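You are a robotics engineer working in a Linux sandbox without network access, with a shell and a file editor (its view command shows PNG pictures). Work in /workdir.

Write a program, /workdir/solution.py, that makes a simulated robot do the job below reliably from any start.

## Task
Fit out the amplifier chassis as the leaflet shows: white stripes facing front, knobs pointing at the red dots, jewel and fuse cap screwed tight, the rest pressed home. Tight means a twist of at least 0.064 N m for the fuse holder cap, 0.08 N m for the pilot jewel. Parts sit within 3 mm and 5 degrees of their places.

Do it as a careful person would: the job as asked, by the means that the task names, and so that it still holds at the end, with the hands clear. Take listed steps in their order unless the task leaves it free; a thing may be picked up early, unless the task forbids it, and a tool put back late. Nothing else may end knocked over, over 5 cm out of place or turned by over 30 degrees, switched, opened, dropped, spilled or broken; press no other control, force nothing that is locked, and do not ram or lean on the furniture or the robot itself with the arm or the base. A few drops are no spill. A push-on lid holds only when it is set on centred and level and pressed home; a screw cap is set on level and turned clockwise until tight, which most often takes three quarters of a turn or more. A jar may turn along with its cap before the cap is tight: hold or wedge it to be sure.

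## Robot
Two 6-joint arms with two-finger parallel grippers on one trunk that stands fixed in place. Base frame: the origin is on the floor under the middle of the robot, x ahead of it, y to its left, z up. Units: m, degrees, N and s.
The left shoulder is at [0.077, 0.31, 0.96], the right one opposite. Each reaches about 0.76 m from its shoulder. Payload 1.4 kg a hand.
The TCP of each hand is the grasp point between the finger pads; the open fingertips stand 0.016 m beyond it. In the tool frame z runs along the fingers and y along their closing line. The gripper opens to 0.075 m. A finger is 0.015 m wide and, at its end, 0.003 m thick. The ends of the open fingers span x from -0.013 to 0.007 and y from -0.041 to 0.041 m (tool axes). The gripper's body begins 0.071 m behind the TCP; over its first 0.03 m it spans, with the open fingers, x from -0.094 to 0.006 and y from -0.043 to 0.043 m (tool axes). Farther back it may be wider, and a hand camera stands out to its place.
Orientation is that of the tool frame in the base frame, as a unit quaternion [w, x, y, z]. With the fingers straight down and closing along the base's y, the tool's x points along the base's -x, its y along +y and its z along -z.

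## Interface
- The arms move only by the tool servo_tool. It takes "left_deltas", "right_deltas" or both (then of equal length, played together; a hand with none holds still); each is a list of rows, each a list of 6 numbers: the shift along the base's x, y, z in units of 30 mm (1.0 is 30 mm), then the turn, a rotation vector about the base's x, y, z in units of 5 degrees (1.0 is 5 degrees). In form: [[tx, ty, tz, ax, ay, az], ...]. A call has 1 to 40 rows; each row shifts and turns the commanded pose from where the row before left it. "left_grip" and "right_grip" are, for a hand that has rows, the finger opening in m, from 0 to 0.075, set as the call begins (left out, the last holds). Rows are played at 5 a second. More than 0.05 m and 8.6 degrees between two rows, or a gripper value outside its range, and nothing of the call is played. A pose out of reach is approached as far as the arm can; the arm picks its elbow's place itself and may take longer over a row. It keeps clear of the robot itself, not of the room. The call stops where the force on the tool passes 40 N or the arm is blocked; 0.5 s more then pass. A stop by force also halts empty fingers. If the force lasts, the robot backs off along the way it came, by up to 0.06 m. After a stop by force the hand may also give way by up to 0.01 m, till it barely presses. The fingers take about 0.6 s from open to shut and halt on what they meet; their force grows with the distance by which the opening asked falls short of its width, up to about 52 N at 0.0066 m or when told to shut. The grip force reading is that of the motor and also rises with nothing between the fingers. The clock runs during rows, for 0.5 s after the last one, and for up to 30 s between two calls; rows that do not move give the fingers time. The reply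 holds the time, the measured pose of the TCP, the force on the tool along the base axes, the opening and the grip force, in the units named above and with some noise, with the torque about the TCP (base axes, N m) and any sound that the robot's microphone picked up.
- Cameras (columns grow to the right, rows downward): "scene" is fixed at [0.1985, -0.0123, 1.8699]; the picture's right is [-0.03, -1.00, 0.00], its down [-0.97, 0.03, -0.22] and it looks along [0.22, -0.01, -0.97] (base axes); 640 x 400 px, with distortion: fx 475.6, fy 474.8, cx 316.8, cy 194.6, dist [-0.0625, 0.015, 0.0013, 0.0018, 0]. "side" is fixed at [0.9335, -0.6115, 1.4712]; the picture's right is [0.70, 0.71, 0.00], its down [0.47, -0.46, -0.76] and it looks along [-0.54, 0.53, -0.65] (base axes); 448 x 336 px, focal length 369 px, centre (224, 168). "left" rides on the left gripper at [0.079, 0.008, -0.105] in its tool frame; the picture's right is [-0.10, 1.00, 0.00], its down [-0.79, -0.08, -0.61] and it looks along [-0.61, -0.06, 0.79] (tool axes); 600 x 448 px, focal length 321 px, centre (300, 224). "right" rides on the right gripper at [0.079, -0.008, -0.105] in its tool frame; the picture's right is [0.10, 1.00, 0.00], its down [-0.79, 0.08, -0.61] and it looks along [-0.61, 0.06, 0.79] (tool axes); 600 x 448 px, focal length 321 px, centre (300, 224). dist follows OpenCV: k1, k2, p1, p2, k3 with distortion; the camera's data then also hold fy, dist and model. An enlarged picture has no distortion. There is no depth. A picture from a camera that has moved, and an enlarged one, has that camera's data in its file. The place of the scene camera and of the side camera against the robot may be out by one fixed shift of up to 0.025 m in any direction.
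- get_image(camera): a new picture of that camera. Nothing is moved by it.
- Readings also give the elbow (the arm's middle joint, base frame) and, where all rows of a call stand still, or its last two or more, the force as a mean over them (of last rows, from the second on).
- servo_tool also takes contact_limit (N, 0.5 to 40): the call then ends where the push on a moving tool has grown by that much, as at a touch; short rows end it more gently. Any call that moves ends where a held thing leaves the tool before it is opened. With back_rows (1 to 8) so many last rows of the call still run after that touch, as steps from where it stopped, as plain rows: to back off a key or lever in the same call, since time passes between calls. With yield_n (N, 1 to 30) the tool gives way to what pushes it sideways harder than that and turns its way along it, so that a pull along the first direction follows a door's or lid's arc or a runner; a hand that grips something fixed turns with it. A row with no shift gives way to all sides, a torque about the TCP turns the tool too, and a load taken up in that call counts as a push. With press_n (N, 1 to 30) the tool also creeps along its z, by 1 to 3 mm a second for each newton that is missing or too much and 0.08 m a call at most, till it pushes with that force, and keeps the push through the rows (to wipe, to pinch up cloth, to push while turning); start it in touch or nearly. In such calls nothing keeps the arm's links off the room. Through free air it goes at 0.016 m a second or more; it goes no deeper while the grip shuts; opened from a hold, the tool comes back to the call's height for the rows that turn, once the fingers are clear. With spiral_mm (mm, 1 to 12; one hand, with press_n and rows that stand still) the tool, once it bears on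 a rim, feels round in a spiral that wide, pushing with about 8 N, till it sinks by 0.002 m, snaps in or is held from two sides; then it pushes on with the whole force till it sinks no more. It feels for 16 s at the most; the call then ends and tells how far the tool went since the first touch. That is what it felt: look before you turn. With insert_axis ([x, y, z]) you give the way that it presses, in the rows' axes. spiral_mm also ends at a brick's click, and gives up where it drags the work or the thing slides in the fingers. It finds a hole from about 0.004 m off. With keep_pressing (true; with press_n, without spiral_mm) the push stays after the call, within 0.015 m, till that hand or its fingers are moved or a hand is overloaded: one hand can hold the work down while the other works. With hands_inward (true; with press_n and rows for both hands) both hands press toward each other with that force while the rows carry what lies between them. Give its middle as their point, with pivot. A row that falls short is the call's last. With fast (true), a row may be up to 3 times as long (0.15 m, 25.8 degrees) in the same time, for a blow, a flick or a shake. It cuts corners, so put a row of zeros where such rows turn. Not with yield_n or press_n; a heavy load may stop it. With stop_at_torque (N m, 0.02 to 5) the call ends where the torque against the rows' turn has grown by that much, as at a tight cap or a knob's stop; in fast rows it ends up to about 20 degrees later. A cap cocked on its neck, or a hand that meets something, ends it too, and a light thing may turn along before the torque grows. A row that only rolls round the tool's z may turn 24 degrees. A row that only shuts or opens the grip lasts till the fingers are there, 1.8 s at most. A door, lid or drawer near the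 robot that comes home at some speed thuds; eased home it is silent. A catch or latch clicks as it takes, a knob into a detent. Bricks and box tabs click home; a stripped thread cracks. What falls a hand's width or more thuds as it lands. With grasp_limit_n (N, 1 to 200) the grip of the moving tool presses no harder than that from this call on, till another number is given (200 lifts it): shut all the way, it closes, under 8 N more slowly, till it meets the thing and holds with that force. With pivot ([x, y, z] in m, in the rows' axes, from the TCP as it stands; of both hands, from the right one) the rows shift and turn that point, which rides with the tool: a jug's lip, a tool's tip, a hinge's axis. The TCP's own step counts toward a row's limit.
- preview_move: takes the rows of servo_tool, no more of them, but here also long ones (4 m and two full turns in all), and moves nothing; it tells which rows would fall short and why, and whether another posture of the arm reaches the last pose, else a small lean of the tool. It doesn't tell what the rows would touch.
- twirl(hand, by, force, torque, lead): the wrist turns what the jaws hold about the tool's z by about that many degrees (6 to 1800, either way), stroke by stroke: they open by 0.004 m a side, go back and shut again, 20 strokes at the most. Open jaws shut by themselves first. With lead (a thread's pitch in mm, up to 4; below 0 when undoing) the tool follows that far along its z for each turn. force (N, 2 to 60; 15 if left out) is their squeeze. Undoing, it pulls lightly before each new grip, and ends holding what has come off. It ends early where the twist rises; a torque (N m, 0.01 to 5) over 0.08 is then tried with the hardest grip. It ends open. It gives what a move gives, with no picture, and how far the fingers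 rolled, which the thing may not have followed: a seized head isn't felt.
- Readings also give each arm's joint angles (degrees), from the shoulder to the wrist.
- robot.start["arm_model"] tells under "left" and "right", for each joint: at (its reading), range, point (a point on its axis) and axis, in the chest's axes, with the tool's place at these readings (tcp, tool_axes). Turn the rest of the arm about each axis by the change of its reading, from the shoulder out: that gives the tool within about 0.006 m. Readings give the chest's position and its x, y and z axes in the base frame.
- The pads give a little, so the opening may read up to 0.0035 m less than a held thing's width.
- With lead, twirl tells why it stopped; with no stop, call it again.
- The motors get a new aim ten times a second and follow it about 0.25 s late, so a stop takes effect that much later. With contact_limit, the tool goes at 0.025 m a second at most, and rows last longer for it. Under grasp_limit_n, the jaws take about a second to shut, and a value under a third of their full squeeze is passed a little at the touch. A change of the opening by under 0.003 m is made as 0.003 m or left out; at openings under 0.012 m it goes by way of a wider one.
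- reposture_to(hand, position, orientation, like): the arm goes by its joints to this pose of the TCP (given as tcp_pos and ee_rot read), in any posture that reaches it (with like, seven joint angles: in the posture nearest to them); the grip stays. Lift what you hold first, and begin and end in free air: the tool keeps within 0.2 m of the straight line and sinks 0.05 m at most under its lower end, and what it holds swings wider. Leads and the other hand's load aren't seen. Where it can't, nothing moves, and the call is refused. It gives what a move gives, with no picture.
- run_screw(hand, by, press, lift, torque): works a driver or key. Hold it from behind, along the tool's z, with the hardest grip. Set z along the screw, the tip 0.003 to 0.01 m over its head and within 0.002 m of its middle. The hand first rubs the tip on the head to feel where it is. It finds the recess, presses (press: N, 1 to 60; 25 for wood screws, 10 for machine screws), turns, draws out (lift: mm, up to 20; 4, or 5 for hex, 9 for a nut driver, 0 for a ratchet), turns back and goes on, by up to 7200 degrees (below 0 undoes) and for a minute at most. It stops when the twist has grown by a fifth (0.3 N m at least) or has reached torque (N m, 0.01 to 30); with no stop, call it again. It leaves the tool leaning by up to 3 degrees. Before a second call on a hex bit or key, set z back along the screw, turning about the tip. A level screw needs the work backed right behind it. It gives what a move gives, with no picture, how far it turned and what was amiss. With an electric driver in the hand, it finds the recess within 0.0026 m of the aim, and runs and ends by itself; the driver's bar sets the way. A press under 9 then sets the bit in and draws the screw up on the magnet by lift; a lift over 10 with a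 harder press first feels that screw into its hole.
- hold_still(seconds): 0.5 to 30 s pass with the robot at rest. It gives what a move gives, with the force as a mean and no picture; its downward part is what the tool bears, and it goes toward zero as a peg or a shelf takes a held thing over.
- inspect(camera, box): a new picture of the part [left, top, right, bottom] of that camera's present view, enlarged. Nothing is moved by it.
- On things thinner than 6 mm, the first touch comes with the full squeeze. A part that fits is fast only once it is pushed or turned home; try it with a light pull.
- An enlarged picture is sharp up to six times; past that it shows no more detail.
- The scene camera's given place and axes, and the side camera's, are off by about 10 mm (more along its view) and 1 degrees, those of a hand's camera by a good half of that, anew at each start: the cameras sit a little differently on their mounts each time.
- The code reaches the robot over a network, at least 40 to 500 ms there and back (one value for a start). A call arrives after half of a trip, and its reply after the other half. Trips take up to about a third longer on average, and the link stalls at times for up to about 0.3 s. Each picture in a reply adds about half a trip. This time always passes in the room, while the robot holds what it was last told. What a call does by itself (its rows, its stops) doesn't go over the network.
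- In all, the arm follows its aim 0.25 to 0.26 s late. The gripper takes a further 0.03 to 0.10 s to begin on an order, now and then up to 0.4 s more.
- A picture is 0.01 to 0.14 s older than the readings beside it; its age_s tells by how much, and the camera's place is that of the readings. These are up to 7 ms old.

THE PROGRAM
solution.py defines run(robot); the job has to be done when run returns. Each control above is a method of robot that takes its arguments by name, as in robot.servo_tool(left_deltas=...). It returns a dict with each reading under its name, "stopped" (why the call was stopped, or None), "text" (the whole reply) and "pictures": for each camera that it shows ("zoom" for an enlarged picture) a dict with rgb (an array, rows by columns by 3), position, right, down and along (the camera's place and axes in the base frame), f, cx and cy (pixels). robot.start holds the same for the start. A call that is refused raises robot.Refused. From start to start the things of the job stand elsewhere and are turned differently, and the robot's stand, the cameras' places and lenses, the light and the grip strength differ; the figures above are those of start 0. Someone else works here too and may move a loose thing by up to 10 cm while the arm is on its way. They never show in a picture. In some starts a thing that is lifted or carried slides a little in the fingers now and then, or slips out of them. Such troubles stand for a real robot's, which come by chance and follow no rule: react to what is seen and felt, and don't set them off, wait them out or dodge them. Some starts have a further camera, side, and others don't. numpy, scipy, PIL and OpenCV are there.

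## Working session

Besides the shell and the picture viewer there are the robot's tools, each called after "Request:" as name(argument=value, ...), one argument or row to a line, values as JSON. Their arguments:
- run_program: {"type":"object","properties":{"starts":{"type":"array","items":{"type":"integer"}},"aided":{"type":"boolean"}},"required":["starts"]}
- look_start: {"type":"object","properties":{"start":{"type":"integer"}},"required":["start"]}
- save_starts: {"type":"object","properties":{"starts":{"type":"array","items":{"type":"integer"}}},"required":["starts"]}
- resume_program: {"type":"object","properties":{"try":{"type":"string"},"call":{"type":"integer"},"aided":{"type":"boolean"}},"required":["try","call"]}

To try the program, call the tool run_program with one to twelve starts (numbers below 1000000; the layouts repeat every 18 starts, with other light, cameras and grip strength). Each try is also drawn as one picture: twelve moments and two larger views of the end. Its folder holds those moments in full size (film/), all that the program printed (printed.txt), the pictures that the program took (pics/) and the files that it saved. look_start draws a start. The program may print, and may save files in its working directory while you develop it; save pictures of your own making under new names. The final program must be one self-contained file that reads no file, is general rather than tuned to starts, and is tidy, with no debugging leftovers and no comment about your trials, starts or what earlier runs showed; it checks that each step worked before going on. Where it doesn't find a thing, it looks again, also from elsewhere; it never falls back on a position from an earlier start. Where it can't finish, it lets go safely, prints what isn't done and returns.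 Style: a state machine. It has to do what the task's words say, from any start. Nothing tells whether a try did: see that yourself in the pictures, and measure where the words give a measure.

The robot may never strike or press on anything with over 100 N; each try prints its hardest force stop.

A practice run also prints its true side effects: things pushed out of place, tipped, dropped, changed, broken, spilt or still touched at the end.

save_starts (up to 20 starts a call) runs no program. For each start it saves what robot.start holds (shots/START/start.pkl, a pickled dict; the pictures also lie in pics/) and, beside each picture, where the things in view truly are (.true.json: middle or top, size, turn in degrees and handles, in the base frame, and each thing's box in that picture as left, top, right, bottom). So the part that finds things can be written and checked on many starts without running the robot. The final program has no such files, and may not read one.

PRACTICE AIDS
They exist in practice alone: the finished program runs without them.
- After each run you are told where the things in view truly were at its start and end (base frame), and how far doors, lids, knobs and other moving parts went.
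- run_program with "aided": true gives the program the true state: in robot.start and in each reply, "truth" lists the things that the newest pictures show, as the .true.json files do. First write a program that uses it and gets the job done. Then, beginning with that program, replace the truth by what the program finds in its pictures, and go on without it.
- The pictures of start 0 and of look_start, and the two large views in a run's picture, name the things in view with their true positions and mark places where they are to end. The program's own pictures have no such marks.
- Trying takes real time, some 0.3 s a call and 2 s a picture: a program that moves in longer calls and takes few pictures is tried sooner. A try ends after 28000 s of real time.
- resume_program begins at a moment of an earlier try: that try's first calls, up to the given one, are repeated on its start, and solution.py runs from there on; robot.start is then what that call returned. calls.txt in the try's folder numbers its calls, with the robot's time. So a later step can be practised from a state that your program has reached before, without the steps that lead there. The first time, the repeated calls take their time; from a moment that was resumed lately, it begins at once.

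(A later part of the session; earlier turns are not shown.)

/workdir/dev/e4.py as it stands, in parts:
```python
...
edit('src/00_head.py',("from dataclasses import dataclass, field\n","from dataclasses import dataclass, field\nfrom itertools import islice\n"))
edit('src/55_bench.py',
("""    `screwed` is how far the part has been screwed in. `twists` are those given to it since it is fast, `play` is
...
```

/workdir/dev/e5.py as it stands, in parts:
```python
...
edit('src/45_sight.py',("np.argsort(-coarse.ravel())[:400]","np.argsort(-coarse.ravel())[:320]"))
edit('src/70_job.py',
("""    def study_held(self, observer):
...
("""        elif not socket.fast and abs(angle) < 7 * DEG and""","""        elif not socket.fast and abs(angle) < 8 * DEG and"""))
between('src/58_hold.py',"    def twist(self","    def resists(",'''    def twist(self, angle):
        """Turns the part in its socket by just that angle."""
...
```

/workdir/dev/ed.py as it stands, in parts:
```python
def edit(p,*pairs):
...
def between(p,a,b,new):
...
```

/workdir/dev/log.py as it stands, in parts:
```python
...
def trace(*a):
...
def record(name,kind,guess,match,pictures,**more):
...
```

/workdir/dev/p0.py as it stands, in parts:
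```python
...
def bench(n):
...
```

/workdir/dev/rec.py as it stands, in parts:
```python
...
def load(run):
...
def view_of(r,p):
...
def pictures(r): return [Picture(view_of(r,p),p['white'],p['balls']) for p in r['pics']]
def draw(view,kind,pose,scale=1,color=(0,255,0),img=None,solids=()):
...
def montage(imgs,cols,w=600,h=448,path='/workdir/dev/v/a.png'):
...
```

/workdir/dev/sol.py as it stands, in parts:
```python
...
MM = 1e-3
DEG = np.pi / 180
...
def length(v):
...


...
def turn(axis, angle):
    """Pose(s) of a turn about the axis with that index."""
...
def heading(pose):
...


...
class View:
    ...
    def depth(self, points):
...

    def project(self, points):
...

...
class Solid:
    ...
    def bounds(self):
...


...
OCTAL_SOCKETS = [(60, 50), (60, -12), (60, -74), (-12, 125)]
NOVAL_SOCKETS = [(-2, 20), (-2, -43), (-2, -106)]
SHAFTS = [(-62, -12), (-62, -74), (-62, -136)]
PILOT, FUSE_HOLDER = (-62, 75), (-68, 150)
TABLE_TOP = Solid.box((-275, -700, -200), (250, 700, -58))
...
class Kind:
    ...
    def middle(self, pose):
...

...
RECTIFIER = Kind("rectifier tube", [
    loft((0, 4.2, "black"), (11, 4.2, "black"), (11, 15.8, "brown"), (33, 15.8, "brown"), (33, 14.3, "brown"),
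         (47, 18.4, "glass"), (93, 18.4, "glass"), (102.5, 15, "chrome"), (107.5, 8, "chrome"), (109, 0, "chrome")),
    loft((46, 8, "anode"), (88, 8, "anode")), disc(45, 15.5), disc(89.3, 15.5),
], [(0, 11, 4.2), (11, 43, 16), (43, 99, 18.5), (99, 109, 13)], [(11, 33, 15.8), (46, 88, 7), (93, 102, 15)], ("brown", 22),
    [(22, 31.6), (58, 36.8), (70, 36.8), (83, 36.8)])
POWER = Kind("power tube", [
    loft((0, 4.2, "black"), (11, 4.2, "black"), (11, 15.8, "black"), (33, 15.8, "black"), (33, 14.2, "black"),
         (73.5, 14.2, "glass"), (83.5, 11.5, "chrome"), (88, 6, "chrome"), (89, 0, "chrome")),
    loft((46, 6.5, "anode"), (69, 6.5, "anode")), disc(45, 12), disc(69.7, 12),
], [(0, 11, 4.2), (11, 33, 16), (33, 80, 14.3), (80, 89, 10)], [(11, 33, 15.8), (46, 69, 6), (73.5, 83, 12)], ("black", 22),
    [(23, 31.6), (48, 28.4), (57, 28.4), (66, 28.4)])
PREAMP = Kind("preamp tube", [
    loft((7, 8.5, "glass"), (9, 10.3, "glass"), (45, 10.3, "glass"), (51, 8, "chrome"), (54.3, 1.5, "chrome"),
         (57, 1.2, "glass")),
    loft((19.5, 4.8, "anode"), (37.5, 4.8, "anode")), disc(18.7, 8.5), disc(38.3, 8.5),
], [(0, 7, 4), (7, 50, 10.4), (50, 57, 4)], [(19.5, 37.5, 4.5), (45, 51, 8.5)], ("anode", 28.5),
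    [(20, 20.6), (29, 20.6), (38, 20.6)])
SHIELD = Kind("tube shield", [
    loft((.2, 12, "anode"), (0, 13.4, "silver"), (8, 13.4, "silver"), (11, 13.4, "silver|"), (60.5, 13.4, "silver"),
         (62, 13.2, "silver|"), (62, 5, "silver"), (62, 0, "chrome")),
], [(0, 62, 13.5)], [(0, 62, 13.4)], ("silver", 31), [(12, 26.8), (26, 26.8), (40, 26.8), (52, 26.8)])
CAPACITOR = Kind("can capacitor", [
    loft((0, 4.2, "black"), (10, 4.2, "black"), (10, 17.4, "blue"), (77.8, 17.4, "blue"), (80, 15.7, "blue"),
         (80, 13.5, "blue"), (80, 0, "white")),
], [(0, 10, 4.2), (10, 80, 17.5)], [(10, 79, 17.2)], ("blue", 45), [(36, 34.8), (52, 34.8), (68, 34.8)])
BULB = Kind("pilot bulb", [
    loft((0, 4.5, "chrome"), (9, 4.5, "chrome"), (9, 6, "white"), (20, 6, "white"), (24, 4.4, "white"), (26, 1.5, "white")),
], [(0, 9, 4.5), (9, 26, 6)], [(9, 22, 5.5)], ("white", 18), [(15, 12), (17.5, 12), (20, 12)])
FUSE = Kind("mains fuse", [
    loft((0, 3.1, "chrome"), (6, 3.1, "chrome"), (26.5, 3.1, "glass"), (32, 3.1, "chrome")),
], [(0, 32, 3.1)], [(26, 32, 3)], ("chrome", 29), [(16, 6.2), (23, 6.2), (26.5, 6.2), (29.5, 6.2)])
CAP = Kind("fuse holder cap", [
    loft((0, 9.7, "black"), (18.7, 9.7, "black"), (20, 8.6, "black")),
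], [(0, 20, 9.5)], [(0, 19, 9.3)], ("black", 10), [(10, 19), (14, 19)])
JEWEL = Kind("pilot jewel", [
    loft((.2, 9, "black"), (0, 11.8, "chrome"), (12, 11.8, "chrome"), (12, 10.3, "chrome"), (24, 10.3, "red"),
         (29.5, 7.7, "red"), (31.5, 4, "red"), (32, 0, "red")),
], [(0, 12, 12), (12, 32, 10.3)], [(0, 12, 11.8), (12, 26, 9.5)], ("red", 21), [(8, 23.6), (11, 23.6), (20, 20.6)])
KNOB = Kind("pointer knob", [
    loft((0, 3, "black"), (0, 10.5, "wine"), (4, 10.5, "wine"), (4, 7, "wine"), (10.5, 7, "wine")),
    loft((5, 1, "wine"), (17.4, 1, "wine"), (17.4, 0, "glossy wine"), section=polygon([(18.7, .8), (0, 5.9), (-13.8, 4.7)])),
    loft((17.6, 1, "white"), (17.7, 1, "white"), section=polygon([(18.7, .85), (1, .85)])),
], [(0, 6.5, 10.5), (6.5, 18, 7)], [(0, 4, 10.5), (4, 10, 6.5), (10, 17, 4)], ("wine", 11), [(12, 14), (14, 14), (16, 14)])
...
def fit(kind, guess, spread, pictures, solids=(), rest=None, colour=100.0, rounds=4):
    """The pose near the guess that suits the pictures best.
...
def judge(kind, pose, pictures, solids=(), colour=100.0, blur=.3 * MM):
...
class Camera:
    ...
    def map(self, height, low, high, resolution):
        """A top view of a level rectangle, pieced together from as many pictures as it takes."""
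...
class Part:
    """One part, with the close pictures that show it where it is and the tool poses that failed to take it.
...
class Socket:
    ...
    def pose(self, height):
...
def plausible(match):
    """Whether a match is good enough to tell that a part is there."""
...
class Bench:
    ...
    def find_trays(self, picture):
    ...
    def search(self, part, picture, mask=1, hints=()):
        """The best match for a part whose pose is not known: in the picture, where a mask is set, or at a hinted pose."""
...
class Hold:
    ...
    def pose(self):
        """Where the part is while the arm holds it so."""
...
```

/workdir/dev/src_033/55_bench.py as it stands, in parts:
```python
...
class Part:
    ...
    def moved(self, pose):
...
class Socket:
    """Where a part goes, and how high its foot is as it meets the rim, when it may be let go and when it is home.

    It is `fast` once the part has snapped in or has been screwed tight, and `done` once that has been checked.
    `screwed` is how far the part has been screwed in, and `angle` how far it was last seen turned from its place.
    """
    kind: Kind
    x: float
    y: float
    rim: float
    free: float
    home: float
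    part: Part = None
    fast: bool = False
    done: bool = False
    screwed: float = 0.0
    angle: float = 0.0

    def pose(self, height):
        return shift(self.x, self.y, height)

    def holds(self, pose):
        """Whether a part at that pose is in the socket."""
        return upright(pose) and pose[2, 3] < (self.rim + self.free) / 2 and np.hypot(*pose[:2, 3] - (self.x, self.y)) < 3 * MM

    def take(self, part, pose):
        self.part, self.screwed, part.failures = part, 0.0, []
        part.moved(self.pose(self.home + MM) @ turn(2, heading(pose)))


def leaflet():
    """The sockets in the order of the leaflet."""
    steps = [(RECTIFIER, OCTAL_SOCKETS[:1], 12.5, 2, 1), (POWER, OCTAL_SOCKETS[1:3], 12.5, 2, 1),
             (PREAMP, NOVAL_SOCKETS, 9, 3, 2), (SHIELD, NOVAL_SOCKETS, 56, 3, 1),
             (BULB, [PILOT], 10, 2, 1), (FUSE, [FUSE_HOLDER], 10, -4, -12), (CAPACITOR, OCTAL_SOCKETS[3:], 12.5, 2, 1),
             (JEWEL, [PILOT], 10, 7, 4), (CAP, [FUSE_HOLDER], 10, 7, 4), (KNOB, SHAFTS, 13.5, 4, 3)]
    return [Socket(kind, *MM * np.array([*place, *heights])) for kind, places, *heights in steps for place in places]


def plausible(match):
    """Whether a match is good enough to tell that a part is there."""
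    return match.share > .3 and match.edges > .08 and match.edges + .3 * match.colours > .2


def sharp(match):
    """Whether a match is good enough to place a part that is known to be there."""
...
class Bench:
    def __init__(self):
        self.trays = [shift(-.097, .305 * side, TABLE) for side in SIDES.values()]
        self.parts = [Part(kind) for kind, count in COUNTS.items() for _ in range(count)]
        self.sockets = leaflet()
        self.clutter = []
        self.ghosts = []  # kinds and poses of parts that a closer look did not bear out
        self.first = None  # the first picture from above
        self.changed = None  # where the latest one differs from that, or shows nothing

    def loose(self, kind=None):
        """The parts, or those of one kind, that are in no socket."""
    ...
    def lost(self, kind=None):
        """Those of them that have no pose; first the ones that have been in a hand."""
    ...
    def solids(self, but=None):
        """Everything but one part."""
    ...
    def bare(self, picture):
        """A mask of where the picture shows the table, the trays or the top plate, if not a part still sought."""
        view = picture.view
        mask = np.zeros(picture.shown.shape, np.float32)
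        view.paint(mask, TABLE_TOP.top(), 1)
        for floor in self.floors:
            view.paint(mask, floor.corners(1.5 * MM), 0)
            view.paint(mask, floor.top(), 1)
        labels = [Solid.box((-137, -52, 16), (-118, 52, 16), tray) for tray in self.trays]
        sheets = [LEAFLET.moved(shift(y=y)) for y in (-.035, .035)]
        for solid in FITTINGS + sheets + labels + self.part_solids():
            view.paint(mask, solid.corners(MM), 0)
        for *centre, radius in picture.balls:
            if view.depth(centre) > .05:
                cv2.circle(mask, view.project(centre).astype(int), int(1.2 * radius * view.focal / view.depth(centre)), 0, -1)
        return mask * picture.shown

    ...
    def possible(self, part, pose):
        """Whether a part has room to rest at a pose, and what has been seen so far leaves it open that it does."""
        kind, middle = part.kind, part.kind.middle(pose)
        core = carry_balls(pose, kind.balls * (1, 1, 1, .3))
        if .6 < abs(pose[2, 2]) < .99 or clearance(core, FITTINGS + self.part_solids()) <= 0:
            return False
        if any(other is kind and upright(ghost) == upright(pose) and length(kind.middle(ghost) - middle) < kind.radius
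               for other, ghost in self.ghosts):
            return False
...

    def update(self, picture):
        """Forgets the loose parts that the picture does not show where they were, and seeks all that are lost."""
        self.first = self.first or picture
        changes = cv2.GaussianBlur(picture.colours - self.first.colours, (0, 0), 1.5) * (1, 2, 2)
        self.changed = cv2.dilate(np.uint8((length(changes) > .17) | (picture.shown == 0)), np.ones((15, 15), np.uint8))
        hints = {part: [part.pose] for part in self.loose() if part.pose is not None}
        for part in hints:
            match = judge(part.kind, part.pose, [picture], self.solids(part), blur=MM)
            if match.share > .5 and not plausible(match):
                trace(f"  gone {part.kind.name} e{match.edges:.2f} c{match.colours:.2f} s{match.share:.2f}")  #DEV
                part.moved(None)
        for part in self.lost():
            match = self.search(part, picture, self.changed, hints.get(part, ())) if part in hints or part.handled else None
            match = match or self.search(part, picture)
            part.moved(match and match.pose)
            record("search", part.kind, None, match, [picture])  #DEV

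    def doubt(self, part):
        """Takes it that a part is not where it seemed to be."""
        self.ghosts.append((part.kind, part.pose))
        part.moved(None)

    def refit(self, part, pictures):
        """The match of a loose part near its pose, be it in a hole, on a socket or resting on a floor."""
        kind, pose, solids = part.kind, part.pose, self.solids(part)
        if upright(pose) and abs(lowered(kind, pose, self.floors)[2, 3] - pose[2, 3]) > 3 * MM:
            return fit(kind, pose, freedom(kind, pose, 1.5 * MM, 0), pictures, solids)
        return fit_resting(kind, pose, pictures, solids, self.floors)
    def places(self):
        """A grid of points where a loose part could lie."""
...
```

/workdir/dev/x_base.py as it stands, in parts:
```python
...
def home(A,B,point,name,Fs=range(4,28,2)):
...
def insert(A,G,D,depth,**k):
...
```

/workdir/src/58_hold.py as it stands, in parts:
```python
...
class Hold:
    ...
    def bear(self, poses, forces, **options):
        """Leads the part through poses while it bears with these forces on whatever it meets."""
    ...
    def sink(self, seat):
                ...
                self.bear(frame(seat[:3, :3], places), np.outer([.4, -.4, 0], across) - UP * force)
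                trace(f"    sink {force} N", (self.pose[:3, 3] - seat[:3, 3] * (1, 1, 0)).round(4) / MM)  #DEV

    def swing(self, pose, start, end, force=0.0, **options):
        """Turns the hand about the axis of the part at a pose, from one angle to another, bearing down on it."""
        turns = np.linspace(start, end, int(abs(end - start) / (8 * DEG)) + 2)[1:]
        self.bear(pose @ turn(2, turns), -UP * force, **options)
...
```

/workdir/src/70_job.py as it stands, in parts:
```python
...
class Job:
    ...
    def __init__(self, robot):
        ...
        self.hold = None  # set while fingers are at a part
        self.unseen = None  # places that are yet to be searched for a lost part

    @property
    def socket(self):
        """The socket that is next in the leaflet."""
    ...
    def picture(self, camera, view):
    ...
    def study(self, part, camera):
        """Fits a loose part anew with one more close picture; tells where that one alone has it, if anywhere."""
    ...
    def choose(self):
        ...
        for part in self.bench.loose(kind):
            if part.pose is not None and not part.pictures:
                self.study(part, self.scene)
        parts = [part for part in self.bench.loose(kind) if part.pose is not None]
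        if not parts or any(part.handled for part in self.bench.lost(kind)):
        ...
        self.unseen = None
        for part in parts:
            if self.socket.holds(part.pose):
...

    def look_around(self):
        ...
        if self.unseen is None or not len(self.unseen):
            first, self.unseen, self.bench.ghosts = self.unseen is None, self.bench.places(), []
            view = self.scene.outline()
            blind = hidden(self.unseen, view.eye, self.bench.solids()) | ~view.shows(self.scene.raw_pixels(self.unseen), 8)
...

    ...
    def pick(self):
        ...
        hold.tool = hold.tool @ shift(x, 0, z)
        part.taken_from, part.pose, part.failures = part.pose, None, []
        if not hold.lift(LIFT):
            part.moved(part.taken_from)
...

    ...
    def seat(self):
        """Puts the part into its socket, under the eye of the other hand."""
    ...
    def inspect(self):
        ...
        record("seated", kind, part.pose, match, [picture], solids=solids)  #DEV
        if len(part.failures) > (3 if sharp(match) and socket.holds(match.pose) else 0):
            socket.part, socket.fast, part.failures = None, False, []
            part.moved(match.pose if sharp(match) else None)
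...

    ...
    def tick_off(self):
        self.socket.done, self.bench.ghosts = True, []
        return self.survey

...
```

```bash
cd /workdir/dev; cat > as0.py <<'E'
from rec import *
run='034_start101'; R=load(run); r=[r for r in R if r['name']=='search'][0]; P=pictures(r)[0]
B=Bench(); B.find_trays(P); B.first=P
print([(t['name'],(t['p']*1e3).round().tolist(),t['tilt']) for t in r['truths'] if 'shield' in t['name'] or 'power' in t['name']])
def show(k):
    B.search(Part(k),P); print(k.name)
    for o in B.options: print('   ',(k.middle(o.pose)*1e3).round(),o.pose[2,2].round(2),round(o.score*1e3),round(o.edges,2),round(o.colours,2),round(o.share,2),plausible(o))
for k in (POWER,SHIELD): show(k)
for rr,p in zip([r for r in R if r['name']=='search'][:3],B.parts): p.pose=rr['match']['pose']
show(POWER)
for rr,p in zip([r for r in R if r['name']=='search'][4:6],B.parts[4:]): p.pose=rr['match']['pose']
show(SHIELD)
E
python3 as0.py | cut -c1-250
```

```text
[('power tube', [86.0, 263.0, -43.0], 92), ('power tube', [-82.0, 260.0, -7.0], 0), ('tube shield', [80.0, -307.0, -44.0], 90), ('tube shield', [72.0, -258.0, -45.0], 90), ('tube shield', [-258.0, -374.0, -37.0], 69)]
power tube
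    [ 88. 263. -42.] -0.02 306 0.29 0.65 1.0 True
    [ -1. 349.   2.] 1.0 160 0.13 0.8 1.0 True
    [ 87. 275. -14.] 1.0 93 0.05 0.57 1.0 False
    [ -0. 360. -26.] -0.03 141 0.1 0.36 1.0 True
    [-82. 261.  -9.] 1.0 156 0.13 0.65 1.0 True
tube shield
    [  74. -258.  -42.] 0.08 211 0.29 0.68 1.0 True
    [  65. -278.  -44.] -0.0 104 0.06 0.48 1.0 False
    [  81. -307.  -44.] -0.02 166 0.17 0.65 1.0 True
    [  6. 360. -11.] 1.0 121 0.29 0.23 1.0 True
    [  5. 364. -26.] 0.08 95 0.13 0.31 1.0 True
power tube
    [-261. -368.  -30.] 0.06 126 0.11 0.32 0.95 True
    [-246. -352.  -14.] 1.0 60 0.11 0.14 0.99 False
    [-254. -368.  -28.] -0.08 106 0.09 0.25 0.97 False
    [-280. -373.  -42.] -0.05 187 0.17 0.63 0.74 True
    [-82. 261.  -9.] 1.0 156 0.13 0.65 1.0 True
    [-83. 351.  -9.] 1.0 74 0.33 0.75 0.38 True
tube shield
    [-256. -371.  -32.] 0.44 188 0.35 0.44 1.0 True
    [-82. 256. -11.] 1.0 99 0.21 0.35 1.0 True
    [-244. -361.  -27.] -1.0 58 0.06 0.36 0.97 False
    [-267. -375.  -44.] 0.0 146 0.28 0.4 0.96 True
    [-256. -370.  -33.] 0.41 172 0.3 0.42 1.0 True
```

```bash
cd /workdir; python3 - <<'E'
import sys; sys.path.insert(0,'dev')
from rec import *
imgs=[]
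for run,lo,hi in (('034_start101',284,292),('034_start102',486,505)):
  for r in load(run):
    if lo<=r['n']<=hi and r['name'] in('search',) and not isinstance(r['pics'][0]['tag'],str):
        p=r['pics'][0]; v=view_of(r,p); im=draw(v,r['K'],r['match'] and r['match']['pose'])
        for *c,rad in p['balls']:
            if v.depth(c)>.05: cv2.circle(im,v.project(c).astype(int),int(rad*v.focal/v.depth(c)),(255,0,0),1)
        cv2.putText(im,f"{run} {r['n']}",(5,20),0,.6,(255,255,0),2); imgs.append(im)
montage(imgs[:2]+imgs[-1:],3)
E
```

```text
(no output)
```

View /workdir/dev/v/a.png

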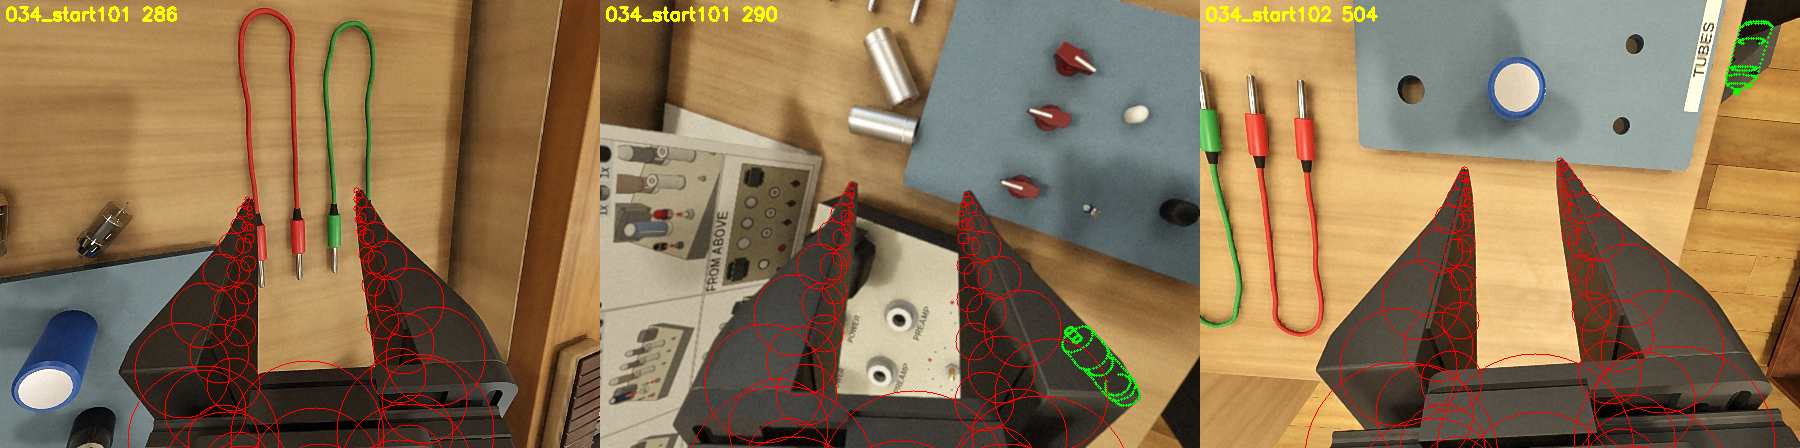

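```bash
cd /workdir/dev; cat > e_2.py <<'E'
from ed import *
edit('src/55_bench.py',
('''    """Where a part goes, and how high its foot is as it meets the rim, when it may be let go and when it is home.
''','''    """Where a part goes, and how high its foot is on the rim, surely inside, free to be let go, and home.
'''),
('''    rim: float
    free''','''    rim: float
    inside: float
    free'''),
('pose[2, 3] < (self.rim + self.free) / 2 and','pose[2, 3] < self.inside and'),
('''    steps = [(RECTIFIER, OCTAL_SOCKETS[:1], 12.5, 2, 1), (POWER, OCTAL_SOCKETS[1:3], 12.5, 2, 1),
             (PREAMP, NOVAL_SOCKETS, 9, 3, 2), (SHIELD, NOVAL_SOCKETS, 56, 3, 1),
             (BULB, [PILOT], 10, 2, 1), (FUSE, [FUSE_HOLDER], 10, -4, -12), (CAPACITOR, OCTAL_SOCKETS[3:], 12.5, 2, 1),
             (JEWEL, [PILOT], 10, 7, 4), (CAP, [FUSE_HOLDER], 10, 7, 4), (KNOB, SHAFTS, 13.5, 4, 3)]
''','''    steps = [
        (RECTIFIER, OCTAL_SOCKETS[:1], 12.5, 8, 2, 1),
        (POWER, OCTAL_SOCKETS[1:3], 12.5, 8, 2, 1),
        (PREAMP, NOVAL_SOCKETS, 9, 6, 3, 2),
        (SHIELD, NOVAL_SOCKETS, 56, 30, 3, 1),
        (BULB, [PILOT], 10, 6, 2, 1),
        (FUSE, [FUSE_HOLDER], 10, 3, -4, -12),
        (CAPACITOR, OCTAL_SOCKETS[3:], 12.5, 9, 2, 1),
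        (JEWEL, [PILOT], 10, 7.8, 7, 4),
        (CAP, [FUSE_HOLDER], 10, 7.8, 7, 4),
        (KNOB, SHAFTS, 13.5, 9, 4, 3),
    ]
'''),
('int(1.2 * radius * view.focal','int((radius + 8 * MM) * view.focal'),
('''        if .6 < abs(pose[2, 2]) < .99 or clearance''','''        if middle[0] < TABLE_TOP.bounds()[0][0] or .6 < abs(pose[2, 2]) < .99 or clearance'''),
)
between('src/55_bench.py','    def update(self, picture)','    def doubt','''    def update(self, picture):
        """Forgets the loose parts that the picture does not show where they were, and seeks all that are lost.

        After one part has been mistaken, it also reconsiders those that have not been seen from close up.
        """
        self.first = self.first or picture
        changes = cv2.GaussianBlur(picture.colours - self.first.colours, (0, 0), 1.5) * (1, 2, 2)
        self.changed = cv2.dilate(np.uint8((length(changes) > .17) | (picture.shown == 0)), np.ones((15, 15), np.uint8))
        hints = {part: [part.pose] for part in self.loose() if part.pose is not None}
        for part in hints:
            match = judge(part.kind, part.pose, [picture], self.solids(part), blur=MM)
            if match.share > .5 and (not plausible(match) or (self.mistaken and not part.pictures)):
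                trace(f"  gone {part.kind.name} e{match.edges:.2f} c{match.colours:.2f} s{match.share:.2f}")  #DEV
                part.moved(None)
        self.mistaken = False
        claims = dict.fromkeys(self.lost(), np.inf)  # the best matches go first, lest one thing be taken for another
        while claims:
            part = max(claims, key=claims.get)
            match = self.search(part, picture, self.changed, hints.get(part, ())) if part in hints or part.handled else None
            match = match or self.search(part, picture)
            claims[part] = match.score if match else 0
            if claims[part] == max(claims.values()):
                del claims[part]
                part.moved(match and match.pose)
                record("search", part.kind, None, match, [picture])  #DEV

''')
edit('src/55_bench.py',
('''        self.first = None  # the first''','''        self.mistaken = False  # whether there is a new one of these
        self.first = None  # the first'''),
('''        self.ghosts.append((part.kind, part.pose))
''','''        self.ghosts.append((part.kind, part.pose))
        self.mistaken = True
'''))
edit('src/58_hold.py',
('''                trace(f"    sink {force} N", (self.pose[:3, 3] - seat[:3, 3] * (1, 1, 0)).round(4) / MM)  #DEV
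''','''                trace(f"    sink {force} N", (self.pose[:3, 3] - seat[:3, 3] * (1, 1, 0)).round(4) / MM)  #DEV
            if np.isfinite(last):
                self.bear(np.array([self.pose] * 2), 0)  # the arm bends under the push, and reads too low till that ends
                trace("    eased", (self.pose[:3, 3] - seat[:3, 3] * (1, 1, 0)).round(4) / MM)  #DEV
'''))
edit('src/70_job.py',
('''            if part.pose is not None and not part.pictures:
                self.study(part, self.scene)
''','''            if part.pose is not None and not part.pictures and self.study(part, self.scene) is None:
                return self.survey
'''),
('''        self.unseen = None
        for part in parts:''','''        for part in parts:'''),
('''            first, self.unseen, self.bench.ghosts = self.unseen is None, self.bench.places(), []
''','''            first, self.unseen = self.unseen is None, self.bench.places()
            self.bench.ghosts = self.bench.ghosts if first else []
'''),
('''        part.taken_from, part.pose, part.failures = part.pose, None, []
''','''        part.taken_from, part.pose, part.failures, self.unseen = part.pose, None, [], None
'''),
('''        if len(part.failures) > (3 if sharp(match) and socket.holds(match.pose) else 0):
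''','''        if part.failures:
            on_rim = socket.pose(socket.rim) @ turn(2, heading(part.pose))
            on_rim = fit(kind, on_rim, np.diag([4 * MM, 4 * MM, MM, DEG, DEG, 0]), [picture], solids, colour=30, rounds=5)
            record("on rim", kind, part.pose, on_rim, [picture], solids=solids)  #DEV
            match = on_rim if on_rim.edges > match.edges + .04 else match
        if len(part.failures) > (3 if sharp(match) and socket.holds(match.pose) else 0):
'''),
('self.socket.done, self.bench.ghosts = True, []','self.socket.done, self.bench.ghosts, self.unseen = True, [], None'),
)
E
python3 e_2.py; cd ..; python3 dev/build.py log.py; cd dev; cat > as1.py <<'E'
"first-survey regression on recorded maps"
from rec import *
import time
from multiprocessing import Pool
cv2.setNumThreads(1)
def one(run):
    try: R=load(run); r=[r for r in R if r['name']=='search'][0]; P=pictures(r)[0]
    except Exception as e: return []
    if not r['truths']: return []
    B=Bench(); B.find_trays(P); t0=time.process_time(); B.update(P); log=[]
    T=r['truths']
    for p in B.parts:
        k=p.kind; ts=[t for t in T if t['name']==k.name]
        if p.pose is None: log.append(f'{run} MISSING {k.name}'); continue
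        if not ts: continue
        t=min(ts,key=lambda t:length(t['p']-k.middle(p.pose))); d=(k.middle(p.pose)-t['p'])*1e3; dt=np.degrees(np.arccos(p.pose[2,2]))-t['tilt']
        if (length(d)>6 or abs(dt)>12) and not (k is KNOB and length(d)>30 and len(ts)<3): log.append(f'{run} {k.name} at {(k.middle(p.pose)*1e3).round()} d={d.round()} dtilt={dt:.0f} (true {t["tilt"]})')
    return log+[time.process_time()-t0]
if __name__=='__main__':
    runs=[os.path.basename(p) for p in sorted(glob.glob('/workdir/runs/'+sys.argv[1]+'_*'))]
    O=[x for o in Pool(2).map(one,runs,1) for x in o]
    for x in O:
        if isinstance(x,str): print(x)
    ts=[x for x in O if not isinstance(x,str)]; print(len(ts),'maps, cpu',np.mean(ts))
E
export OMP_NUM_THREADS=1 OPENBLAS_NUM_THREADS=1; time python3 as1.py '03[01234]' 2>&1 | tail -40 | cut -c1-160
```

```text
2531 lines
Still running in the background as job /tmp/bash_jobs.1000/b9335372f6cc (pid 12088).
```

```bash
J=/tmp/bash_jobs.1000/b9335372f6cc; ls $J; cat $J/rc 2>/dev/null; tail -40 $J/stdout | cut -c1-170; tail -5 $J/stderr
```

```text
pid
rc
stderr
stdout
waiter
0
2531 lines
030_start41 tube shield at [  71. -251.  -42.] d=[ 4. -0. -6.] dtilt=22 (true 73)
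030_start41 mains fuse at [126. 153. -55.] d=[248. 398. -18.] dtilt=90 (true 0)
030_start50 can capacitor at [-104.  333.   -2.] d=[-3. -4. 10.] dtilt=0 (true 0)
030_start50 power tube at [-105.  244.    2.] d=[-3. -3. 10.] dtilt=0 (true 0)
031_start57 tube shield at [  57. -364.  -33.] d=[ 7.  1. -4.] dtilt=28 (true 87)
032_start48 mains fuse at [ 112. -362.  -55.] d=[ 247. -115.  -18.] dtilt=90 (true 0)
033_start48 mains fuse at [ 112. -362.  -55.] d=[ 247. -115.  -18.] dtilt=90 (true 0)
033_start52 mains fuse at [ 118. -367.  -55.] d=[ 240. -122.  -18.] dtilt=90 (true 0)
034_start101 tube shield at [-256. -371.  -32.] d=[2. 3. 5.] dtilt=-5 (true 69)
034_start102 preamp tube at [-200. -268.  -14.] d=[  63. -571.   35.] dtilt=-90 (true 90)
034_start102 fuse holder cap at [-193.  430.  -48.] d=[  1. 699. -16.] dtilt=89 (true 0)
034_start104 tube shield at [  63. -303.  -38.] d=[-4.  2.  7.] dtilt=10 (true 90)
034_start109 mains fuse at [  71. -367.  -55.] d=[ 193. -122.  -18.] dtilt=90 (true 0)
034_start111 tube shield at [  53. -366.  -34.] d=[ 3. -1. -5.] dtilt=-19 (true 87)
38 maps, cpu 70.32047199626318

real	23m4.935s
user	43m26.466s
sys	1m21.365s
```

```bash
cd /workdir; for r in 030_start41 032_start48 033_start52 034_start109; do echo "-- $r"; grep "search mains fuse\|seen mains fuse" runs/$r/trace.txt | head -5 | cut -c1-150; done; echo; grep -h -m1 "search mains fuse" runs/03[1234]_*/trace.txt | grep -o "e[0-9.-]* c[0-9.-]* s[0-9.]* ERR \[[^]]*\]" | tr '\n' ';' | cut -c1-1500; echo; grep "search" runs/030_start50/trace.txt | head -4 | cut -c1-150; grep -h "search" runs/034_start102/trace.txt | head -17 | cut -c1-130
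```

```text
-- 030_start41
  search mains fuse [-122.1 -244.6  -37. ] ax [0. 0. 1.] e0.31 c0.21 s0.84 ERR [-0.1  0.4  0. ] tilt 0/0 yaw -90.0
  seen mains fuse [-122.1 -244.4  -37. ] ax [0.01 0.   1.  ] e0.39 c0.36 s0.79 moved [-0.1  0.  -0. ] 0d ERR [-0.1  0.6 -0. ] tilt 0/0 yaw -90.0
  seen mains fuse [-120.8 -243.4  -37.5] ax [-0.01  0.01  1.  ] e0.50 c-0.22 s0.67 moved [-0.2  0.3 -0.5] 1d ERR [ 1.2  1.6 -0.5] tilt 1/0 yaw -90.0
-- 032_start48
  search mains fuse [-134.5 -247.2  -37. ] ax [0. 0. 1.] e0.53 c-0.03 s0.83 ERR [ 0.5 -0.2  0. ] tilt 0/0 yaw -88.0
-- 033_start52
  search mains fuse [-121.9 -244.6  -37. ] ax [0. 0. 1.] e0.47 c-0.03 s0.80 ERR [0.1 0.4 0. ] tilt 0/0 yaw -90.0
  seen mains fuse [-122.2 -244.5  -37. ] ax [-0.  0.  1.] e0.41 c0.18 s0.80 moved [ 0.  0. -0.] 0d ERR [-0.2  0.5 -0. ] tilt 0/0 yaw -90.0
  seen mains fuse [-121.9 -244.9  -37.1] ax [-0.01  0.02  1.  ] e0.50 c-0.22 s0.75 moved [ 0.3 -0.4 -0.1] 1d ERR [ 0.1  0.1 -0.1] tilt 1/0 yaw -90.0
  search mains fuse [-93.3 259.9 -26. ] ax [0. 0. 1.] e0.19 c0.93 s1.00 ERR [-41.3 328.9 -42. ] tilt 0/0 yaw -73.0
  seen mains fuse [-92.9 261.8 -26. ] ax [-0.01 -0.    1.  ] e0.14 c0.72 s1.00 moved [-0.   0.1  0. ] 0d ERR [-40.9 330.8 -42. ] tilt 0/0 yaw -73.0
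-- 034_start109
  search mains fuse [-123.4 -245.2  -37. ] ax [0. 0. 1.] e0.21 c0.02 s0.81 ERR [-1.4 -0.2  0. ] tilt 0/0 yaw -90.0
  seen mains fuse [-122.1 -244.4  -37. ] ax [-0.01 -0.    1.  ] e0.39 c0.34 s0.81 moved [0.1 0.1 0. ] 0d ERR [-0.1  0.6  0. ] tilt 0/0 yaw -90.0
  seen mains fuse [-122.3 -244.9  -38.1] ax [-0.  0.  1.] e0.61 c-0.17 s0.65 moved [-0.3  0.2 -1.1] 0d ERR [-0.3  0.1 -1.1] tilt 0/0 yaw -90.0

e0.48 c-0.02 s0.82 ERR [-1.   0.1  0. ];e0.40 c0.04 s0.82 ERR [0.8 0.7 0. ];e0.46 c0.19 s0.81 ERR [0.1 0.4 0. ];e0.52 c0.21 s0.83 ERR [0.5 0.7 0. ];e0.48 c0.04 s0.82 ERR [ 0.2 -0.1  0. ];e0.51 c0.24 s0.83 ERR [-0.5 -0.   0. ];e0.48 c-0.02 s0.82 ERR [-1.   0.1  0. ];e0.38 c0.21 s0.82 ERR [ 0.2 -0.4  0. ];e0.52 c0.08 s0.81 ERR [0.1 0.5 0. ];e0.48 c0.12 s0.78 ERR [-0.7  0.3  0. ];e0.47 c0.04 s0.83 ERR [-0.3 -0.4  0. ];e0.63 c0.81 s0.95 ERR [-0.2  0.3  0. ];e0.53 c-0.03 s0.83 ERR [ 0.5 -0.2  0. ];e0.53 c0.08 s0.81 ERR [0.1 0.5 0. ];e0.53 c-0.03 s0.83 ERR [ 0.5 -0.2  0. ];e0.48 c0.35 s0.79 ERR [-0.6  0.6  0. ];e0.47 c-0.03 s0.80 ERR [0.1 0.4 0. ];e0.39 c0.14 s0.81 ERR [-0.6 -0.3  0. ];e0.45 c0.19 s0.82 ERR [-0.1 -0.4  0. ];e0.48 c0.27 s0.81 ERR [-0.7 -0.2  0. ];e0.57 c0.39 s0.84 ERR [0.4 0.5 0. ];e0.50 c0.34 s0.83 ERR [0. 0. 0.];e0.53 c0.35 s0.83 ERR [ 0.  -0.1  0. ];e0.46 c0.00 s0.79 ERR [-0.5 -0.3  0. ];e0.47 c0.31 s0.84 ERR [0.3 0.3 0. ];e0.36 c0.28 s0.83 ERR [-0.   0.2  0. ];e0.44 c0.14 s0.83 ERR [-0.6 -0.2  0. ];e0.21 c0.02 s0.81 ERR [-1.4 -0.2  0. ];e0.30 c0.22 s0.82 ERR [-0.5  0.3  0. ];e0.38 c0.26 s0.80 ERR [-0.  0.  0.];

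  search can capacitor [-104.2  333.2   -2. ] ax [0. 0. 1.] e0.25 c0.76 s1.00 ERR [-3.2 -3.8 10. ] tilt 0/0 yaw -90.0
  search rectifier tube [-190.1  430.7  -39.5] ax [-0.98  0.18  0.  ] e0.30 c0.63 s1.00 ERR [-0.1 -0.3  0.5] tilt 90/90 yaw -10.0
  search power tube [ 62.9 255.6 -42.4] ax [ 0.15  0.99 -0.04] e0.36 c0.64 s1.00 ERR [-0.1  0.6  0.6] tilt 92/92 yaw 165.0
  search power tube [-104.9  243.7    2.5] ax [0. 0. 1.] e0.23 c0.63 s1.00 ERR [-2.9 -3.3  9.5] tilt 0/0 yaw -90.0
  search can capacitor [-96.3 347.4 -12. ] ax [0. 0. 1.] e0.29 c0.79 s1.00 ERR [0.7 0.4 0. ] tilt 0/0 yaw -89.0
  search rectifier tube [-16.4 349.3   1.5] ax [0. 0. 1.] e0.26 c0.58 s1.00 ERR [ 0.6  0.3 -1.5] tilt 0/0 yaw -89.0
  search power tube [ 95.1 277.9 -41.4] ax [ 0.01 -1.    0.02] e0.35 c0.60 s1.00 ERR [ 0.1 -1.1  1.6] tilt 89/92 yaw -6.0
  search power tube [-94.6 257.6  -8.5] ax [0. 0. 1.] e0.28 c0.64 s1.00 ERR [ 0.4  0.6 -1.5] tilt 0/0 yaw -89.0
  search tube shield [  19.5 -295.5  -27.6] ax [ 0.28 -0.96 -0.03] e0.28 c0.70 s1.00 ERR [-0.5  0.5  0.4] tilt 92/90 yaw -168.0
  search tube shield [  98.3 -305.1  -44.4] ax [-0.72  0.69 -0.  ] e0.25 c0.61 s1.00 ERR [ 0.3 -0.1 -0.4] tilt 90/90 yaw 135.0
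  search tube shield [-242.5 -244.2  -28.5] ax [-0.19  0.98  0.  ] e0.20 c0.69 s1.00 ERR [ 0.5  0.8 -0.5] tilt 90/90 yaw -171.0
  search pilot jewel [-190.7 -354.1  -26. ] ax [0. 0. 1.] e0.35 c0.74 s1.00 ERR [ 1.3 -0.1  0. ] tilt 0/0 yaw -88.0
  search pointer knob [ -74.3 -245.   -33. ] ax [0. 0. 1.] e0.26 c0.94 s1.00 ERR [-2.3 -0.   0. ] tilt 0/0 yaw -88.0
  search pointer knob [ -72.7 -305.2  -33. ] ax [0. 0. 1.] e0.26 c0.95 s1.00 ERR [-1.7 -0.2  0. ] tilt 0/0 yaw -88.0
  search pointer knob [ -77.5 -376.8  -33. ] ax [0. 0. 1.] e0.16 c0.92 s1.00 ERR [ -6.5 -71.8   0. ] tilt 0/0 yaw -88.0
  search preamp tube [-263.   301.9  -47.6] ax [ 0.25  0.97 -0.  ] e0.25 c0.59 s1.00 ERR [ 0.  -1.1  0.4] tilt 90/90 yaw 77.0
  search preamp tube [-193.4  428.4  -47. ] ax [ 0.91 -0.41 -0.03] e0.38 c0.29 s1.00 ERR [-0.4  0.4  1. ] tilt 92/90 yaw -27.0
  search preamp tube [-82.9 429.3 -47.4] ax [ 0.7  -0.71 -0.01] e0.27 c0.40 s1.00 ERR [0.1 0.3 0.6] tilt 90/90 yaw 45.0
  search fuse holder cap [-193.9 -268.6  -32. ] ax [0. 0. 1.] e0.44 c0.94 s1.00 ERR [0.1 0.4 0. ] tilt 0/0 yaw -88.0
  search pilot bulb [-132.7 -326.8  -38. ] ax [0. 0. 1.] e0.59 c0.96 s0.92 ERR [-0.7  0.2  0. ] tilt 0/0 yaw -88.0
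  search mains fuse [-135. -247.  -37.] ax [0. 0. 1.] e0.50 c0.34 s0.83 ERR [0. 0. 0.] tilt 0/0 yaw -88.0
```

```bash
cd /workdir; wc -l src/*; ls dev | tr '\n' ' '; ls runs | tail -15
```

```text
   120 src/00_head.py
   136 src/10_kin.py
   209 src/20_view.py
   108 src/30_room.py
   163 src/40_parts.py
   292 src/45_sight.py
   317 src/50_robot.py
   250 src/55_bench.py
   184 src/58_hold.py
   198 src/60_plan.py
   469 src/70_job.py
  2446 total
004_start0.loc 004_start4.loc ang.py as0.py as1.py b0.py base0.py bench.pkl bench_new.pkl bench_old.pkl build.py cal0.py cal1.py cal2.py ch.py cmpb.py data.py dr.py drops.py dropsum.py e1.py e2.py e3.py e4.py e5.py e_1.py e_2.py ed.py f0.py f1.py f2.py f3.py f4.py f5.py f6.py f7.py fits0.pkl fr0.py fr1.py fr2.py g0.py g1.py geo0.py geo1.py hs.pkl hs.py ink_a.npy ink_b.npy jac.py k0.py k1.py kin0.py kn.py kn2.py ld.py loc0.py log.py m_cal.py m_cal2.py m_cal3.py m_survey.py mock.out mock.py mont.py only.py ortho0.py ortho_a.npy ortho_b.npy p0.py p1.py plot.py q1.py re1.py rec.py s0.py sh.py sh2.pkl sh2.py sh3.py sol.py src_031 src_033 st0.py st1.py st2.py st3.py st4.py stats.pkl t0.py t1.py t2.py t3.py tl.py tmpl0.py tmpl1.py tr.sh v v1.py v2.py v3.py warp.npy x1.py x10.py x11.py x12.py x13.py x14.py x15.py x2.py x3.py x4.py x5.py x6.py x7.py x8.py x9.py x_base.py x_drift.py x_feel.py 033_start52
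033_start54
033_start68
034_start100
034_start101
034_start102
034_start103
034_start104
034_start105
034_start106
034_start107
034_start108
034_start109
034_start110
034_start111
```

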